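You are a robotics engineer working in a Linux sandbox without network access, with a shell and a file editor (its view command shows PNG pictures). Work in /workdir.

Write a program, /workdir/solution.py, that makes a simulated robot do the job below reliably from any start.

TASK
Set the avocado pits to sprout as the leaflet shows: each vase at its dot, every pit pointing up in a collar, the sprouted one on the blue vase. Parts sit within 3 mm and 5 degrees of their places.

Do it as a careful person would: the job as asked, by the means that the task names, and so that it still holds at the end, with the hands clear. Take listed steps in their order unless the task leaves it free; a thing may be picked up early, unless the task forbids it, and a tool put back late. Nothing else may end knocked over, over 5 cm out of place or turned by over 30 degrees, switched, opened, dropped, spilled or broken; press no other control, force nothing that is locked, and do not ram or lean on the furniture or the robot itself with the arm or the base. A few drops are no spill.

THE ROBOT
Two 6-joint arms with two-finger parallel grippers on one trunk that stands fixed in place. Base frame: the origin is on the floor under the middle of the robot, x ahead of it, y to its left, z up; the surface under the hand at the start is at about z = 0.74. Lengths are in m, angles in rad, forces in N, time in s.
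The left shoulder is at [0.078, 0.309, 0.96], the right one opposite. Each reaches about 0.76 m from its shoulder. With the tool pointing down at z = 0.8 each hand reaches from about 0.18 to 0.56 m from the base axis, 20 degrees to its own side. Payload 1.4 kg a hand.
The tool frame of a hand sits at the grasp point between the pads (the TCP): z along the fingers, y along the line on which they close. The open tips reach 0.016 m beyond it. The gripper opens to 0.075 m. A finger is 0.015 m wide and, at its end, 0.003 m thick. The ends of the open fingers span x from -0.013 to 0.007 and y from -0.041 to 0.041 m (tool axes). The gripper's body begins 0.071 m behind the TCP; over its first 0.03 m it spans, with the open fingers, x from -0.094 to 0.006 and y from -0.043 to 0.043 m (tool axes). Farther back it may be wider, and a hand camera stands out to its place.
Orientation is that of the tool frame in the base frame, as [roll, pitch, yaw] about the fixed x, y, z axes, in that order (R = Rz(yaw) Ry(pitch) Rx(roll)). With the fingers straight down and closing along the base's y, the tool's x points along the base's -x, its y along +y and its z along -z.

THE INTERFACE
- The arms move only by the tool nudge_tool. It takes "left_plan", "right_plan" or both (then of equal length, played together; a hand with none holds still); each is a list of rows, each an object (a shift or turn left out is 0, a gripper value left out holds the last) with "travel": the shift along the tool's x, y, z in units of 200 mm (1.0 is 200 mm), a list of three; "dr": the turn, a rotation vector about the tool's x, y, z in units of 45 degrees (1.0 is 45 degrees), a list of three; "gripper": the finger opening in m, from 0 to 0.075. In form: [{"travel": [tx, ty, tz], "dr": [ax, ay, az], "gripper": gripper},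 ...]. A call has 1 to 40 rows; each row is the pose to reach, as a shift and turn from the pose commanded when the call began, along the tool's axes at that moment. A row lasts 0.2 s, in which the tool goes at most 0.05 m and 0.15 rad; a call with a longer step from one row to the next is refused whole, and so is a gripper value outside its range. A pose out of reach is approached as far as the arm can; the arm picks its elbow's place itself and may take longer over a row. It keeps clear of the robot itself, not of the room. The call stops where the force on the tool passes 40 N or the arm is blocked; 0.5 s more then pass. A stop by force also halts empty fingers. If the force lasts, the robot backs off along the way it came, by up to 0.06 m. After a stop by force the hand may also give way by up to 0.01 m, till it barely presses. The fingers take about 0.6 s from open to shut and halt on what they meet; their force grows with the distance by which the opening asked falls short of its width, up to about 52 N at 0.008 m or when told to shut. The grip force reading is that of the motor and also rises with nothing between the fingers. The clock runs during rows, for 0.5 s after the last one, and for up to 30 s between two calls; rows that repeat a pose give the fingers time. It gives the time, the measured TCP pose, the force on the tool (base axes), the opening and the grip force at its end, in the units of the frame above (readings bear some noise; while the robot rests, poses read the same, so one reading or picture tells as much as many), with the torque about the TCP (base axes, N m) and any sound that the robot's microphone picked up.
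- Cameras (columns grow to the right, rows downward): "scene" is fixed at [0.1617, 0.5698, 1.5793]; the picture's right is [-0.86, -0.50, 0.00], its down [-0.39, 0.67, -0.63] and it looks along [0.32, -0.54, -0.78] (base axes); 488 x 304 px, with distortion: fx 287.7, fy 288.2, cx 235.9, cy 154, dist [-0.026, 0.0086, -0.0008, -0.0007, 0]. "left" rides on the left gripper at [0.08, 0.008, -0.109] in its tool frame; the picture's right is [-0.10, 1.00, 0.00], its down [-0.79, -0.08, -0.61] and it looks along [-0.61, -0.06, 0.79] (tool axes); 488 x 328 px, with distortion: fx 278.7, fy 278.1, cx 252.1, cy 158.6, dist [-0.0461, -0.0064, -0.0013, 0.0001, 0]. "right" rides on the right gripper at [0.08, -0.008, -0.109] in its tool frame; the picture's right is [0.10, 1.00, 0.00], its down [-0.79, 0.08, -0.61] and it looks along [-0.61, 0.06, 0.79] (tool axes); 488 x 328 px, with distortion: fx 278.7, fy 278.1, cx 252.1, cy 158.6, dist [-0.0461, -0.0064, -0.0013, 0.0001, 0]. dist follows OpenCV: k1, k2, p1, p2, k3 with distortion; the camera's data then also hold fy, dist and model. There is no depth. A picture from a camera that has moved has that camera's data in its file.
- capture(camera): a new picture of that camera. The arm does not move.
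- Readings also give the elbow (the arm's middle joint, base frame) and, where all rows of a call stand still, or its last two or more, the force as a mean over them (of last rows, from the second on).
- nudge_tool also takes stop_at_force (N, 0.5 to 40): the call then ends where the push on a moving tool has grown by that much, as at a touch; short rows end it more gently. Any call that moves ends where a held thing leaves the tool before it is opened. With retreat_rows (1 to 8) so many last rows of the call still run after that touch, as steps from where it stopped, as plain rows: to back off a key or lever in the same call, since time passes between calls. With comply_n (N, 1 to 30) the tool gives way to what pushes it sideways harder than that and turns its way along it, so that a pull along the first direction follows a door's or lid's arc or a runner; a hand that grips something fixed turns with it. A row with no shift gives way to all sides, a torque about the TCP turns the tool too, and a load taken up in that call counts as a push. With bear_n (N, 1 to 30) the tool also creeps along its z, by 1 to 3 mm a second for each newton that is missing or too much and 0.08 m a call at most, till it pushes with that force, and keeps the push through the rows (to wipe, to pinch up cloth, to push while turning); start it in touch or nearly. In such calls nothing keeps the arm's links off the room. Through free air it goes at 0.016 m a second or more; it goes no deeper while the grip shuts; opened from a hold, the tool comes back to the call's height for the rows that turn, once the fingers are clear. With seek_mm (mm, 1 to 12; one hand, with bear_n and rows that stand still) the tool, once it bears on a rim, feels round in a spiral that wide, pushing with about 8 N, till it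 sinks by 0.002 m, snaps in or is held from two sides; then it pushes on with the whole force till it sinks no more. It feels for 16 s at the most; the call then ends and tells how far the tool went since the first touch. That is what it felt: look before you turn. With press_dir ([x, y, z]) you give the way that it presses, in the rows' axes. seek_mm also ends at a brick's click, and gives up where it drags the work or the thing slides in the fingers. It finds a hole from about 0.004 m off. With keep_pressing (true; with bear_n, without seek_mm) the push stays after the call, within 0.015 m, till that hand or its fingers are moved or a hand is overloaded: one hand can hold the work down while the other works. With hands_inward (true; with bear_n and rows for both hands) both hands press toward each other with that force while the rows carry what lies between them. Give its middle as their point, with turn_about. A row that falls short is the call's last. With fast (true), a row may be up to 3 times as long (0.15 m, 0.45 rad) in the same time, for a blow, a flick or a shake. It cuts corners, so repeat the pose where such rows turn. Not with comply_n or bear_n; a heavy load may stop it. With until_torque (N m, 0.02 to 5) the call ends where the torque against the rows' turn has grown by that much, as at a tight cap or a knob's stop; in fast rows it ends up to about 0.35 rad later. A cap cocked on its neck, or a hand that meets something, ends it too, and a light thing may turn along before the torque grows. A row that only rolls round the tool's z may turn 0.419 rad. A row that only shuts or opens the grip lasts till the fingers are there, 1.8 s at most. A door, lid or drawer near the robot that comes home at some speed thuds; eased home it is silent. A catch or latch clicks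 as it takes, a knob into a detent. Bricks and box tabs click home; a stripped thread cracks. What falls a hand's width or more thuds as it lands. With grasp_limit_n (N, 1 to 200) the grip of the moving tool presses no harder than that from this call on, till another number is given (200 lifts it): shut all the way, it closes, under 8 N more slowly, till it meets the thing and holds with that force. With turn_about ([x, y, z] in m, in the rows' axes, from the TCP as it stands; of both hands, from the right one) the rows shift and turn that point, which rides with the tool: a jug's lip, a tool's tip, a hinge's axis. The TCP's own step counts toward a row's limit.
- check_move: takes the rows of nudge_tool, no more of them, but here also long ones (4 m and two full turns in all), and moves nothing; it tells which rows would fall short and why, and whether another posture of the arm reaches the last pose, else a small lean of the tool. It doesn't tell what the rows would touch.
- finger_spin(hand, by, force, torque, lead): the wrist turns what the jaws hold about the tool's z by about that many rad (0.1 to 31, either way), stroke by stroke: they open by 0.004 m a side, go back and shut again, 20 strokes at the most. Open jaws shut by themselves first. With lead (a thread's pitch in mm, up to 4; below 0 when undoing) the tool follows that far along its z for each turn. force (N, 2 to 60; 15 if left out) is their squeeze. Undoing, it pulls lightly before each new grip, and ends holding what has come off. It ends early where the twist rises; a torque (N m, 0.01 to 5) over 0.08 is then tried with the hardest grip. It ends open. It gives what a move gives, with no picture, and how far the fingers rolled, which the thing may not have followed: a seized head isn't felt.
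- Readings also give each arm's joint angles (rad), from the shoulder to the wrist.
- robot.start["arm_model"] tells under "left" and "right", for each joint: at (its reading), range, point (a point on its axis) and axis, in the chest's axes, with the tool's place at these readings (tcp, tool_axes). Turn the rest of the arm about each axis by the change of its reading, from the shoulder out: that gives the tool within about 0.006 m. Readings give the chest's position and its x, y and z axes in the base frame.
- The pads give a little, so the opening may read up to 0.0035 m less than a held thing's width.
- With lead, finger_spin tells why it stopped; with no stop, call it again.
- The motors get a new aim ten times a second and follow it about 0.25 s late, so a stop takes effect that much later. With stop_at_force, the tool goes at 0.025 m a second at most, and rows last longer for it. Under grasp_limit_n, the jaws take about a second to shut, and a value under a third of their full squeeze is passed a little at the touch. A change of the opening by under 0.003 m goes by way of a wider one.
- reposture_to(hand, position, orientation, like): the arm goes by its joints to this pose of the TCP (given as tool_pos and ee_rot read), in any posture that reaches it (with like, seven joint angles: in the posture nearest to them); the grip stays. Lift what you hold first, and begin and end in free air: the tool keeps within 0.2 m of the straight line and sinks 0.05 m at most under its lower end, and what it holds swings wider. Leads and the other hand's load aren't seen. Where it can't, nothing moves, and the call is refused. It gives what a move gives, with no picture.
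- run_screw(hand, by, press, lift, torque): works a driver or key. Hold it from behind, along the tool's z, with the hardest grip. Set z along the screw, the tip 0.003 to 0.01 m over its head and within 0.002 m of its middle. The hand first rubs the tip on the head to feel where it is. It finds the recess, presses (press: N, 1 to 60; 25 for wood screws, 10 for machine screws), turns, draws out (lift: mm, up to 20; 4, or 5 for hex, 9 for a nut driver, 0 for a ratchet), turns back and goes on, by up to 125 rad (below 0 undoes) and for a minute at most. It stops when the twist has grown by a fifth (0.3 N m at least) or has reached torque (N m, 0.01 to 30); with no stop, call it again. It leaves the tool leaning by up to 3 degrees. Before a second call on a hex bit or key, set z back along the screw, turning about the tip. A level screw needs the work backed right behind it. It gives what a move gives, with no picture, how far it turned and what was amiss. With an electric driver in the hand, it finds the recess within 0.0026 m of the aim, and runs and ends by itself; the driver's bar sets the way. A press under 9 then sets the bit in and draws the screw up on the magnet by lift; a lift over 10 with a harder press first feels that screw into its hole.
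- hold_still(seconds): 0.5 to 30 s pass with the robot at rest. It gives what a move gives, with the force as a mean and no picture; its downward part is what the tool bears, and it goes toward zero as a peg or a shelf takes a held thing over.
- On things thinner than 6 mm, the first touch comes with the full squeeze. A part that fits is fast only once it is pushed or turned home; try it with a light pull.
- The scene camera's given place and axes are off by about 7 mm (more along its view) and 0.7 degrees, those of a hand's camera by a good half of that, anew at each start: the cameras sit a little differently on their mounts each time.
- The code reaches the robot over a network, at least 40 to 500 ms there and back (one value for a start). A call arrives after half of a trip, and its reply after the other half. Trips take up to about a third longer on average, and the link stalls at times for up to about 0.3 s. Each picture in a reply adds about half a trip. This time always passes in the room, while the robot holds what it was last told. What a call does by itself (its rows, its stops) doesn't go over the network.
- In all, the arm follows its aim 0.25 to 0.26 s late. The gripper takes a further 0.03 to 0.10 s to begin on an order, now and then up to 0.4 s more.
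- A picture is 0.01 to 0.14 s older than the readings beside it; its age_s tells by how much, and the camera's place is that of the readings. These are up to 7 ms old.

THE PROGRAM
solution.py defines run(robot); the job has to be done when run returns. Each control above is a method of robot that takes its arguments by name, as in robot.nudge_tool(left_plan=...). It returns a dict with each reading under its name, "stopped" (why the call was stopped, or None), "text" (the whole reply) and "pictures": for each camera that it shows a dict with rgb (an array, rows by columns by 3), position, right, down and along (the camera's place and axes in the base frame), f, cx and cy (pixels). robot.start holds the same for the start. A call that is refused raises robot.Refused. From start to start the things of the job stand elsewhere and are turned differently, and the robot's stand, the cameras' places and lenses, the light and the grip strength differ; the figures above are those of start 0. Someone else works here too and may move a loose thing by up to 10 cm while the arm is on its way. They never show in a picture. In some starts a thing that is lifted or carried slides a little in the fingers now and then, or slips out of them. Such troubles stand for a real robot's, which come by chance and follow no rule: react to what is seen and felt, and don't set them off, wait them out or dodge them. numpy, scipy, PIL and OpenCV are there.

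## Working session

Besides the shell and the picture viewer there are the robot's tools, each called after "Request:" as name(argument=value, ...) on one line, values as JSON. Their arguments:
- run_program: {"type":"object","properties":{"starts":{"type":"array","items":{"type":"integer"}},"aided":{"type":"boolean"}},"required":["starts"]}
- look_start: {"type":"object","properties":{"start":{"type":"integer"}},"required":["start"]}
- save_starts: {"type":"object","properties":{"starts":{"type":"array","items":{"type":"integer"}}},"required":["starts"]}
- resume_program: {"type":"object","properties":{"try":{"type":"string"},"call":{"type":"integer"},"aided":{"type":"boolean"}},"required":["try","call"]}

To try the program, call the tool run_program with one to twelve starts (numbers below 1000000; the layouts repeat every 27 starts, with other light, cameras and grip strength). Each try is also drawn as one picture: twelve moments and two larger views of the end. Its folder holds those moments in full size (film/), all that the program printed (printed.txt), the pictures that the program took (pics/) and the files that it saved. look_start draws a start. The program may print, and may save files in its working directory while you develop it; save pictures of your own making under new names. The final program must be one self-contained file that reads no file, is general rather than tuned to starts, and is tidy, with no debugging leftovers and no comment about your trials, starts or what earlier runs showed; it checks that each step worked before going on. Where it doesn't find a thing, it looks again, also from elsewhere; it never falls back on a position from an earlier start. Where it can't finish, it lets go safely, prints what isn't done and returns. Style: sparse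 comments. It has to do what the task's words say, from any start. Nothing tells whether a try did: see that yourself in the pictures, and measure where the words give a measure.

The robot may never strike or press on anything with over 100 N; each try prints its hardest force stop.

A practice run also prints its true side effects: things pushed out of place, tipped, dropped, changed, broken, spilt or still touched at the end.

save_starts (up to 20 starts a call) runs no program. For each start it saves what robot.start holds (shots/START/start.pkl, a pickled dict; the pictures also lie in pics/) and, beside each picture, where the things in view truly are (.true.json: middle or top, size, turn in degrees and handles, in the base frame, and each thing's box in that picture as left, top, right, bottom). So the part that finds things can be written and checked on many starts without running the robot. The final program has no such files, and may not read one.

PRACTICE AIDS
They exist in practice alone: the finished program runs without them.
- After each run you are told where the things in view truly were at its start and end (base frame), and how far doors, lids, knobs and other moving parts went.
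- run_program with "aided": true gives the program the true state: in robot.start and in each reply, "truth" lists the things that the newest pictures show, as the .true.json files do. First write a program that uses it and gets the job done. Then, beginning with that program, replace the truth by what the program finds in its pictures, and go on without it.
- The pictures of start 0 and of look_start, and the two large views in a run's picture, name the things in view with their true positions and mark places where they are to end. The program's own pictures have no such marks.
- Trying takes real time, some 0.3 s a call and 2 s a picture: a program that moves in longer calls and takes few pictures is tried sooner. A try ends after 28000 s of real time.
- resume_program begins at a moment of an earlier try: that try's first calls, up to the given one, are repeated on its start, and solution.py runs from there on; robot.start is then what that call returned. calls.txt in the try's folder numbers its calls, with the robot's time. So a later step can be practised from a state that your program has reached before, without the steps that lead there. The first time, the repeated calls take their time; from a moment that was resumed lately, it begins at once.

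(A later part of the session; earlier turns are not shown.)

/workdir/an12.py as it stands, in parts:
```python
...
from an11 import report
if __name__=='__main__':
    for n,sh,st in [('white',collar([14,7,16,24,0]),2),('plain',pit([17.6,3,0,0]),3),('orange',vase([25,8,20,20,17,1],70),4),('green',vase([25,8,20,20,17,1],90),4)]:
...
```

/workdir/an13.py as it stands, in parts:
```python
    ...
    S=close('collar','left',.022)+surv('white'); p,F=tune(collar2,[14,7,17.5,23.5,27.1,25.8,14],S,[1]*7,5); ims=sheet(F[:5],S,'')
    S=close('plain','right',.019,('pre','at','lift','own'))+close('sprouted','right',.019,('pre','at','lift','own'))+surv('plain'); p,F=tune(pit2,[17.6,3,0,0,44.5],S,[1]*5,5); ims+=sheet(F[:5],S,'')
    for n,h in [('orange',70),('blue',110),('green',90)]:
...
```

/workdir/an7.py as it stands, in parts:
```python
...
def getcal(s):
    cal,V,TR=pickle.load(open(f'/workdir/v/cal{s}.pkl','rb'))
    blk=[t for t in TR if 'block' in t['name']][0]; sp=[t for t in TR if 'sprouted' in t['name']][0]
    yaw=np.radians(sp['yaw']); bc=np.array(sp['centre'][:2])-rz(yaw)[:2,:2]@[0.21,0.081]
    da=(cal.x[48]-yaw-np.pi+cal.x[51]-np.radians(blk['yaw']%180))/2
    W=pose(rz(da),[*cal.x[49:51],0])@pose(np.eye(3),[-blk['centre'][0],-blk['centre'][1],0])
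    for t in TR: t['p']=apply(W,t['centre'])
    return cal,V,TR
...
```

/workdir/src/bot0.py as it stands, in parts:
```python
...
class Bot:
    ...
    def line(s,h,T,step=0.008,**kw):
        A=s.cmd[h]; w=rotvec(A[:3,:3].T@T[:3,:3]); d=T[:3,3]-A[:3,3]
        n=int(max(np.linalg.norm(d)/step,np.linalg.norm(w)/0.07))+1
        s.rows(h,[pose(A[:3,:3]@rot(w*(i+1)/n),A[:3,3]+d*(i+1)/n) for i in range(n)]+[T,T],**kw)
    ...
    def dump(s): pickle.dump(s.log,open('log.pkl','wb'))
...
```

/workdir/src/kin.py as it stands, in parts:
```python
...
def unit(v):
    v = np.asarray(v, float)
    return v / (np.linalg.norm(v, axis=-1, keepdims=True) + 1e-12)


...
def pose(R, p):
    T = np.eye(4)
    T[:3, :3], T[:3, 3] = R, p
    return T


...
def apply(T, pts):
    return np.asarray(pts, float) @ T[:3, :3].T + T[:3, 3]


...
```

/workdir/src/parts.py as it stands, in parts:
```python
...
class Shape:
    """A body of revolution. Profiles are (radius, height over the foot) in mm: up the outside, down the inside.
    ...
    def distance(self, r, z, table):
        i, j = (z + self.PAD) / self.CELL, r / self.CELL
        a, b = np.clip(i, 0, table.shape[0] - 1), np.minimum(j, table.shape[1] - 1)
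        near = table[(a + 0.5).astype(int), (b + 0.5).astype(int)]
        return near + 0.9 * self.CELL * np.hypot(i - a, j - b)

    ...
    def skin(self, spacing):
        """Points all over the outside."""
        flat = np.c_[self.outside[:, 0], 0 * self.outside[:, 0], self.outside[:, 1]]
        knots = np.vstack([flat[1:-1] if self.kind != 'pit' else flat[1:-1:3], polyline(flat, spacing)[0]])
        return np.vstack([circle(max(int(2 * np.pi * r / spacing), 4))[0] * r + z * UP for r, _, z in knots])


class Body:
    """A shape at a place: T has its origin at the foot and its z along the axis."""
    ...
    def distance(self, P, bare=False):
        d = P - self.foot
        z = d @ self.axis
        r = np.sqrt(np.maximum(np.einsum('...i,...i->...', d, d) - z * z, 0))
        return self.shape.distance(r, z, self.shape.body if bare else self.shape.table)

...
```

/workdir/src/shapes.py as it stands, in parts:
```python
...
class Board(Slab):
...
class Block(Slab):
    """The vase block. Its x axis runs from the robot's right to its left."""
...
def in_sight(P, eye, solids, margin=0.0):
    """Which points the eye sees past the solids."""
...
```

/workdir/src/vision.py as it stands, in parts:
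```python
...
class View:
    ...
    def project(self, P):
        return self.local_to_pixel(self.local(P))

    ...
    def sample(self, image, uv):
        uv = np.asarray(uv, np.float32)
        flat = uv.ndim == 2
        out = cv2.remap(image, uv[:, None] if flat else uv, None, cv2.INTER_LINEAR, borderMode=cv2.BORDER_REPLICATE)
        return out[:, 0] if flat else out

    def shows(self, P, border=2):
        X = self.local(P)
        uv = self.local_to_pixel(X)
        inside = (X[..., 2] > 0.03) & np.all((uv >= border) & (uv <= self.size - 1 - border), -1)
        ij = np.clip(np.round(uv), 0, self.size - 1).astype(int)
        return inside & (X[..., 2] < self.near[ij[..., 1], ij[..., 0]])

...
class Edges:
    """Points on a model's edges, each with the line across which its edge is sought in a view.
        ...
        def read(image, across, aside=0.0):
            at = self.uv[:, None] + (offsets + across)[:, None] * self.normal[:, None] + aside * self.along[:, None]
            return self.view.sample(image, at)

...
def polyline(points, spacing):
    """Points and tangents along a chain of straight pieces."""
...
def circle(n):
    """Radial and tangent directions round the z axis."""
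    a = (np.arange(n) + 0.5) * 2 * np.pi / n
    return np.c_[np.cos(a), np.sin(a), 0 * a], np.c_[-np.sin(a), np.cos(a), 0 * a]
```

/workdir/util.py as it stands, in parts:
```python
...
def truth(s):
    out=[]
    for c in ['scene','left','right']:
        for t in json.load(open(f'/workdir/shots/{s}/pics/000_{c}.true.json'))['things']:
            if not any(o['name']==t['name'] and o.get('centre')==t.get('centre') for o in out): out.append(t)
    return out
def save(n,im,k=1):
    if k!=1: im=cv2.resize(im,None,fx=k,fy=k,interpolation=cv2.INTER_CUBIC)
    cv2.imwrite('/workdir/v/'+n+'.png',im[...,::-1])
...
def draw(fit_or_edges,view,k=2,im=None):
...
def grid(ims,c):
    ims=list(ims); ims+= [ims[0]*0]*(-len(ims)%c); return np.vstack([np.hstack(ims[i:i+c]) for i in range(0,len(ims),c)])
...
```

View /workdir/v/a.png

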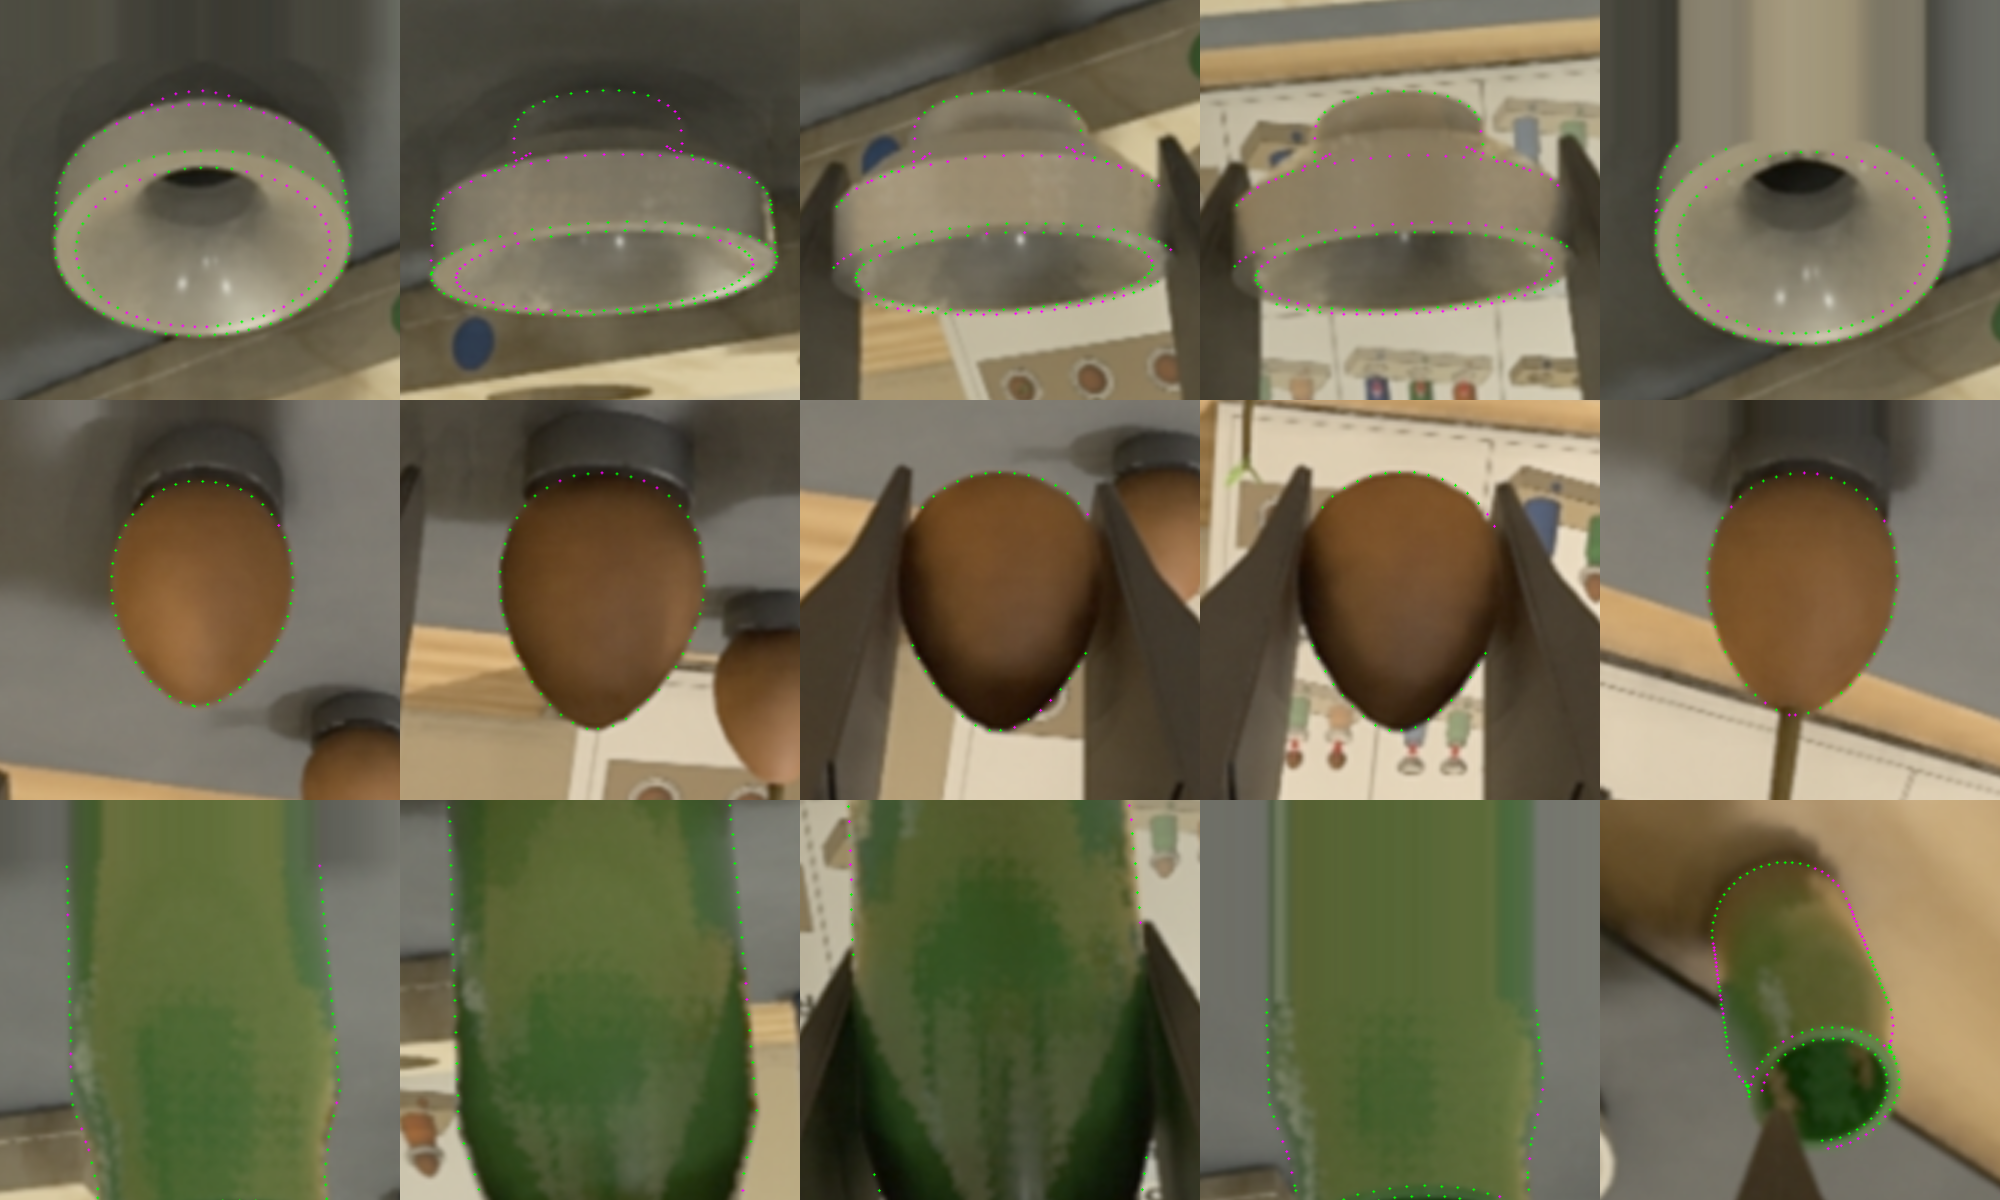

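```bash
cd /workdir; python - <<'E'
s=open('src/parts.py').read()
s+='''

def vase_shape(h):
    lip = h - 0.6
    outside = [(0, 0), (22.5, 0), (23.5, 1), (23.5, h - 27), (21.2, h - 18), (19.5, h - 10), (19.7, lip), (16.5, lip)]
    return Shape('vase', outside, [(16.5, h - 10), (20.5, h - 27), (20.5, 4), (0, 4)],
                 [(19.7, lip, 1, 1), (16.5, lip, -1, 1)])


def pit_shape(extra=()):
    c = np.cos(np.linspace(0, np.pi, 34))
    return Shape('pit', np.c_[np.sqrt(1 - c * c) * np.polyval([1.35, -0.4, 3.77, 17.45], c), 22.25 * (1 - c)], extra=extra)


SHAPES = {
    'orange': vase_shape(70), 'green': vase_shape(90), 'blue': vase_shape(110),
    'collar': Shape('collar', [(0, 0), (14, 0), (14, 9), (27.2, 16), (27.2, 26), (23.4, 26)],
                    [(11.4, 14), (11.4, 0.2), (0, 0.2)], [(27.2, 26, 1, 1), (23.4, 26, -1, 1)]),
    'pit': pit_shape(),
    'sprout': pit_shape([(3, 44.5), (5, 70), (13, 78), (13, 86), (0, 86)]),
}
'''
open('src/parts.py','w').write(s)
E
cat > an14.py <<'E'
from an12 import *
KEY={'orange':'orange','green':'green','blue':'blue','white':'collar','plain':'pit','sprouted':'sprout'}
def bodies(TR):
    out=[]
    for t in TR:
        k=KEY.get(t['name'].split()[0])
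        if k and t['tilt']<5:
            sh=SHAPES[k]; p=t['p']-UP*sh.height/2
            if sh.kind=='pit': p[2]=.7585
            out.append((k,Body(sh,pose(np.eye(3),p))))
    return out
if __name__=='__main__':
  D={}
  rng=np.random.default_rng(0)
  for s in SURV:
    cal,V,TR=getcal(s); B=bodies(TR); board,block=Board(cal.x[46:49]),Block(cal.x[49:52]); sol=[b for _,b in B]+[block]; line=[]
    for v in V:
        eye=v.C[:3,3]
        def get(P,others):
            P=P[v.shows(P)]
            if len(P): P=P[in_sight(P,eye,others,.003)]
            return v.sample(v.rgb,v.project(P)) if len(P) else np.zeros((0,3))
        sl=get(apply(board.T,np.c_[rng.uniform(-.31,.31,300),rng.uniform(-.13,.13,300),np.full(300,.006)]),sol)
        if len(sl)<20: continue
        w=np.median(sl,0); line.append((v.h[0],*w.astype(int).tolist()))
        add=lambda k,c: D.setdefault(k,[]).append(np.c_[c,np.tile(w,(len(c),1)),np.full(len(c),s)])
        add('slate',sl)
        P=np.c_[rng.uniform(.33,.7,300),rng.uniform(-.45,.52,300),np.full(300,.74)]; add('wood',get(P[board.distance(P)>.03],sol))
        add('block',get(apply(block.T,np.c_[rng.uniform(-.14,.14,60),rng.choice([-.033,.033],60),np.full(60,.0155)]),sol[:-1]))
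        for k,b in B:
            P=apply(b.T,b.shape.skin(.006)); d=unit(eye-P); 
            ok=(b.distance(P+d*.004,True)>.0015)&(P[:,2]>b.foot[2]+.008); P=P[ok]; P=P[in_sight(P+d[ok]*.003,eye,[b])]
            add(k,get(P,[o for o in sol if o is not b]))
    print(s,[l for l in line if l[0]=='l'][:5],[l for l in line if l[0]=='r'][:3])
  D={k:np.vstack(v) for k,v in D.items()}; pickle.dump(D,open('v/col.pkl','wb'))
  im=np.full((700,1400,3),255,np.uint8); col=dict(slate=(90,90,90),wood=(220,200,0),block=(255,0,255),orange=(255,100,0),green=(0,160,0),blue=(0,0,255),collar=(0,200,200),pit=(120,40,0),sprout=(120,40,0))
  for k,d in D.items():
    d=d[rng.choice(len(d),2500)]; c=np.log((d[:,:3]+3)/(d[:,3:6]+3)); a,b,l=c[:,0]-c[:,1],c[:,1]-c[:,2],c[:,1]
    for x,y,z in zip(a,b,l): cv2.circle(im,(int(300+x*400),int(450-y*300)),1,col[k],-1); cv2.circle(im,(int(1000+x*400),int(300-z*250)),1,col[k],-1)
  for x in np.arange(-.6,1,.2):
    for x0 in (300,1000): cv2.putText(im,'%.1f'%x,(int(x0+x*400)-10,690),0,.4,(0,0,0))
  for y in np.arange(-.8,1.5,.2): cv2.putText(im,'%.1f'%y,(0,int(450-y*300)),0,.4,(0,0,0)); cv2.putText(im,'%.1f'%y,(700,int(300-y*250)),0,.4,(0,0,0))
  save('a',im)
E
python an14.py
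```

```text
0 [('l', 72, 70, 60), ('l', 62, 60, 51), ('l', 68, 66, 57), ('l', 75, 72, 62), ('l', 74, 71, 61)] [('r', 81, 79, 72), ('r', 84, 83, 75), ('r', 77, 76, 67)]
3 [('l', 86, 77, 64), ('l', 85, 76, 63), ('l', 83, 74, 61), ('l', 94, 84, 71), ('l', 90, 81, 67)] [('r', 93, 89, 77), ('r', 83, 80, 70), ('r', 95, 91, 80)]
8 [('l', 82, 78, 67), ('l', 73, 68, 60), ('l', 78, 74, 64), ('l', 72, 68, 60), ('l', 85, 81, 71)] [('r', 82, 79, 73), ('r', 86, 83, 76), ('r', 88, 86, 78)]
16 [('l', 89, 91, 81), ('l', 91, 93, 84), ('l', 93, 95, 85), ('l', 92, 94, 84), ('l', 77, 79, 70)] [('r', 74, 75, 67), ('r', 69, 70, 62), ('r', 72, 72, 65)]
19 [('l', 109, 105, 89), ('l', 108, 104, 88), ('l', 108, 103, 88), ('l', 102, 98, 84), ('l', 107, 102, 87)] [('r', 101, 101, 90), ('r', 99, 99, 88), ('r', 103, 103, 92)]
20 [('l', 108, 108, 95), ('l', 99, 97, 86), ('l', 102, 100, 89), ('l', 111, 109, 97), ('l', 93, 92, 81)] [('r', 121, 116, 98), ('r', 113, 107, 91), ('r', 127, 120, 103)]
24 [('l', 108, 103, 90), ('l', 105, 100, 87), ('l', 108, 102, 89), ('l', 121, 115, 101), ('l', 108, 102, 89)] [('r', 115, 110, 96), ('r', 124, 119, 103), ('r', 117, 112, 97)]
13 [('l', 97, 90, 78), ('l', 97, 89, 78), ('l', 96, 89, 77), ('l', 101, 93, 81), ('l', 90, 83, 72)] [('r', 104, 97, 84), ('r', 100, 92, 80), ('r', 88, 82, 70)]
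6 [('l', 80, 80, 72), ('l', 90, 90, 82), ('l', 77, 77, 70), ('l', 85, 85, 78), ('l', 81, 81, 74)] [('r', 88, 84, 73), ('r', 86, 81, 72), ('r', 87, 82, 73)]
21 [('l', 80, 82, 78), ('l', 79, 80, 76), ('l', 81, 83, 78), ('l', 87, 88, 83), ('l', 68, 69, 64)] [('r', 83, 81, 74), ('r', 82, 81, 73), ('r', 93, 92, 83)]
```

View /workdir/v/a.png

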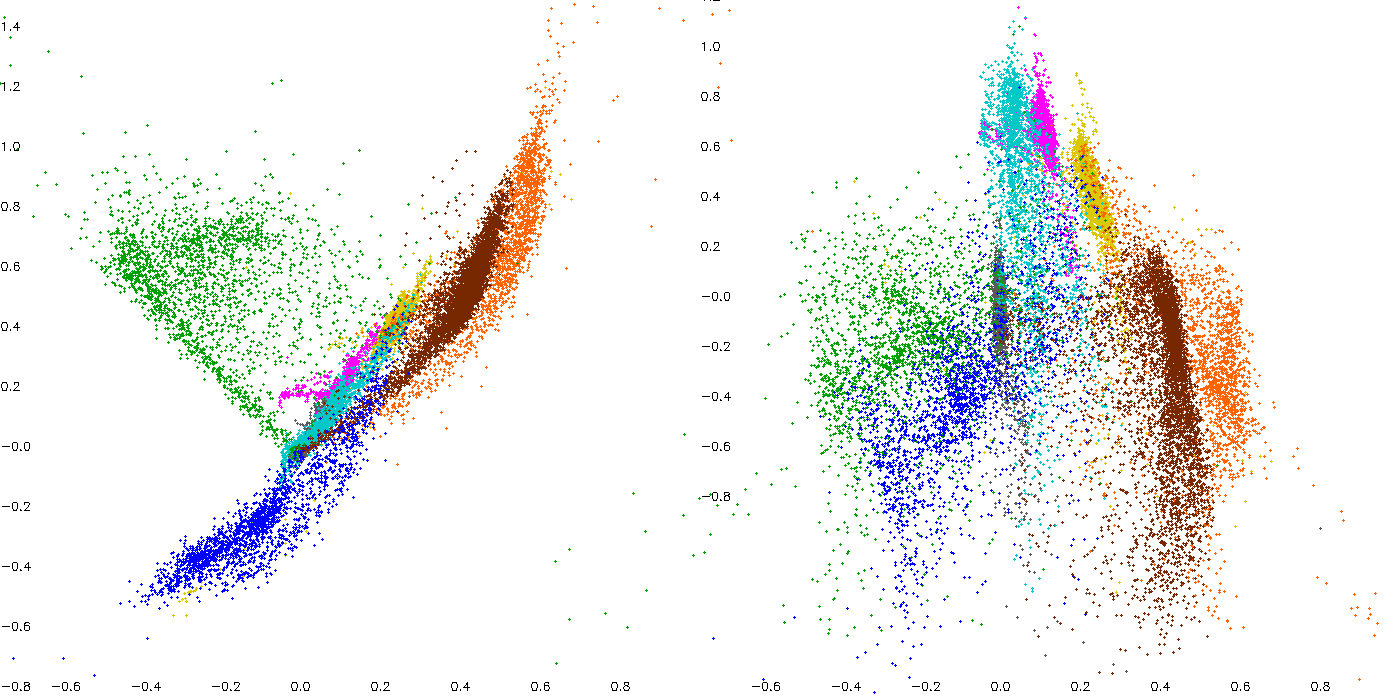

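```bash
cd /workdir; cat > an15.py <<'E'
from an14 import *
ims=[]
for s in [0,3,8,16,19,20,24,13]:
    cal,V,TR=getcal(s); board=Board(cal.x[46:49]); k=.0025
    U,W=np.meshgrid(np.arange(.6,-.6,-k),np.arange(.45,-.3,-k))
    P=apply(pose(rz(cal.x[48]-np.pi/2),[*cal.x[46:48],0]),np.stack([W,U,0*U+.74],-1))
    st=[]
    for v in V:
        im=v.sample(v.rgb,v.project(P)); im[~v.shows(P)]=np.nan; st.append(im)
    im=np.nan_to_num(np.nanmedian(st,0)); im=np.clip(255*(im/255)**.7,0,255).astype(np.uint8)
    for y in np.arange(-.5,.6,.1): cv2.line(im,(int((.6-y)/k),0),(int((.6-y)/k),6),(255,0,255))
    for x in np.arange(-.2,.45,.1): cv2.line(im,(0,int((.45-x)/k)),(480,int((.45-x)/k)),(255,0,255)) if abs(x-.2)<.01 else cv2.line(im,(0,int((.45-x)/k)),(6,int((.45-x)/k)),(255,0,255))
    cv2.putText(im,str(s),(10,20),0,.6,(255,0,255)); ims.append(im)
save('a',grid(ims,4))
for s in [0,3,19]:
    for t in truth(s):
        if 'size' in t and any(k in t['name'] for k in ['carton','tape','leaf','card']): print(s,t['name'],t['centre'],t['size'],t.get('foot_top_z'))
print({t['name'] for s in range(27) for t in truth(s)})
E
python an15.py 2>&1 | grep -v -i warn
```

```text
  im=np.nan_to_num(np.nanmedian(st,0)); im=np.clip(255*(im/255)**.7,0,255).astype(np.uint8)
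0 red tape gun [0.424, 0.619, 0.769] [0.307, 0.125, 0.058] [0.74, 0.798]
19 red tape gun [0.374, 0.719, 0.769] [0.307, 0.125, 0.058] [0.74, 0.798]
{'sprouted avocado pit', 'blue sprouting vase', 'brown carton right bottom flap', 'brown carton right wall', 'green sprouting vase', 'orange sprouting vase', 'brown carton back bottom flap', 'plain avocado pit', 'stone vase block', 'red tape gun', 'short slate board', 'white pit collar'}
```

View /workdir/v/a.png

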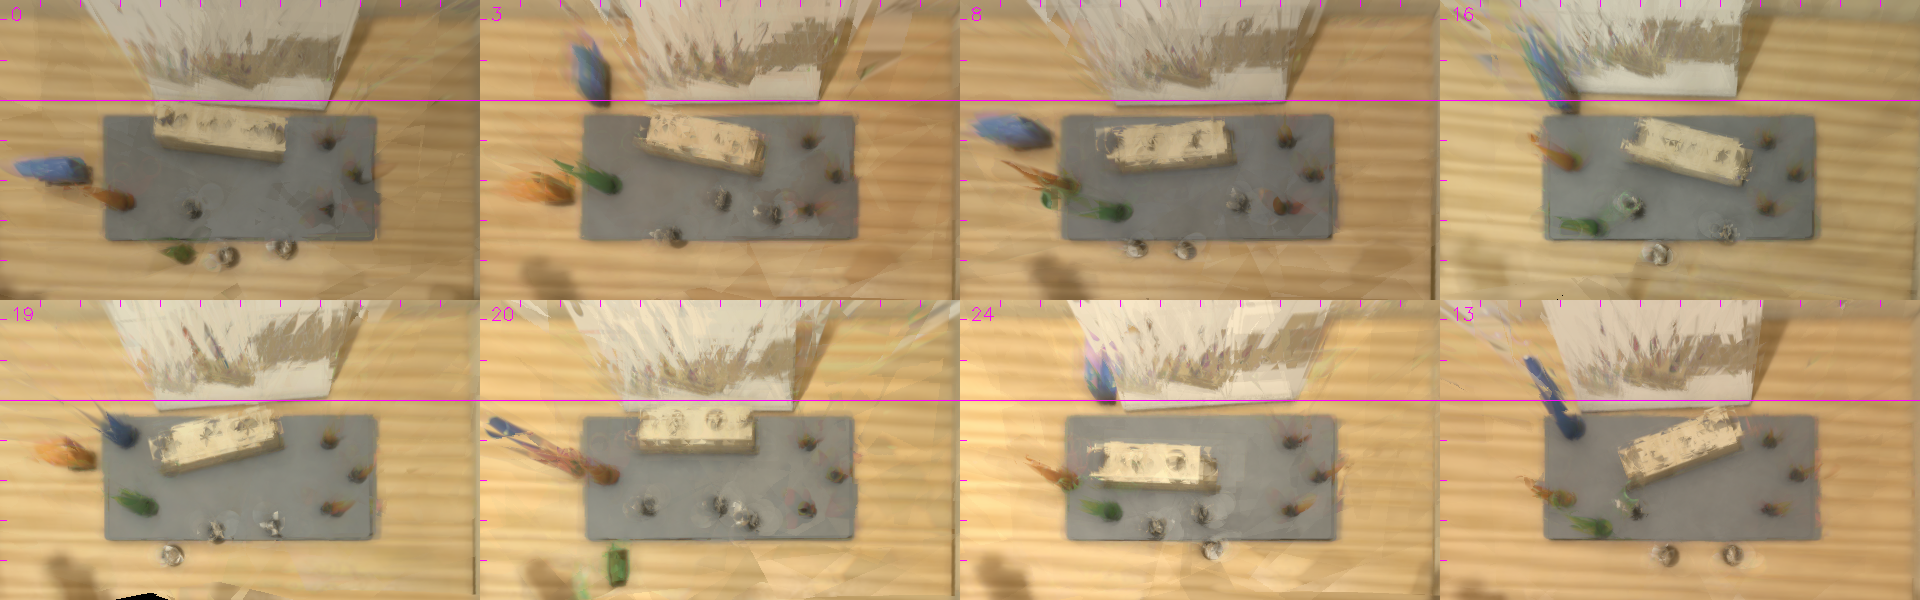

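```bash
cd /workdir; cat > an16.py <<'E'
from an14 import *
def card(x):
    T=pose(rz(x[2])@ry(x[3]),[x[0],x[1],.74]); w,h=x[4]/2,x[5]
    P,t=polyline(apply(T,[(0,-w,x[6]),(0,w,x[6]),(0,w,h),(0,-w,h),(0,-w,x[6])]),.01)
    return P,t,np.cross(t,-T[:3,0])*-1
ims=[]
for s,x0,y0,a0 in [(0,.185,0,-2),(3,.195,-.035,0),(8,.195,0,1.5),(16,.215,.07,0),(19,.195,-.005,4.5),(24,.19,-.025,4)]:
    cal,V,TR=getcal(s); B=[b for _,b in bodies(TR)]+[Block(cal.x[49:52]),Board(cal.x[46:49])]
    c=apply(pose(rz(cal.x[48]-np.pi/2),[*cal.x[46:48],0]),[x0,y0,0]); V=[v for v in V if v.tag in('over','cal','park')]
    def model(x):
        out=[]; P,t,o=card(x); D=[(card(x+1e-5*e)[0]-P)/1e-5 if len(card(x+1e-5*e)[0])==len(P) else 0*P for e in np.eye(7)]
        for v in V:
            k=v.shows(P)&in_sight(P,v.C[:3,3],B,.003); e=Edges(v,P[k],t[k],o[k]); e.J=np.stack([(d[k]*e.pull).sum(1) for d in D],1); out.append(e)
        return out
    f=max((Fit(model,np.array([c[0],c[1],cal.x[48]-np.pi/2+np.radians(a0),l,.43,h,.002]),np.diag(np.array([.005,.008,.015,.04,.006,.012,.002])**2)) for l in (.15,.25,.35) for h in(.22,.25,.28)),key=lambda f:f.support)
    print(s,f.x*[1e3,1e3,57.3,57.3,1e3,1e3,1e3],f.support); v=max(V,key=lambda v:v.shows(card(f.x)[0]).sum()); ims.append(draw(f,v,1)[::-1,::-1])
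save('a',grid(ims,3))
E
python an16.py
```

```text
0 [751.73 -43.35  -3.51  30.23 417.29 307.25   7.55] 0.7943829850360469
3 [709.35  16.13   0.82  29.8  422.1  276.77   5.56] 0.7585510265860862
8 [706.69 102.49   1.19  28.83 420.71 273.88   4.71] 0.7096048246972558
16 [711.93 101.13   2.08  29.96 419.76 307.52   6.86] 0.8863522192959172
19 [706.53  46.13   4.51  30.35 420.68 276.65   5.92] 0.802443603171532
24 [707.72 -12.1    4.51  28.09 418.68 301.31   9.11] 0.7001900906826813
```

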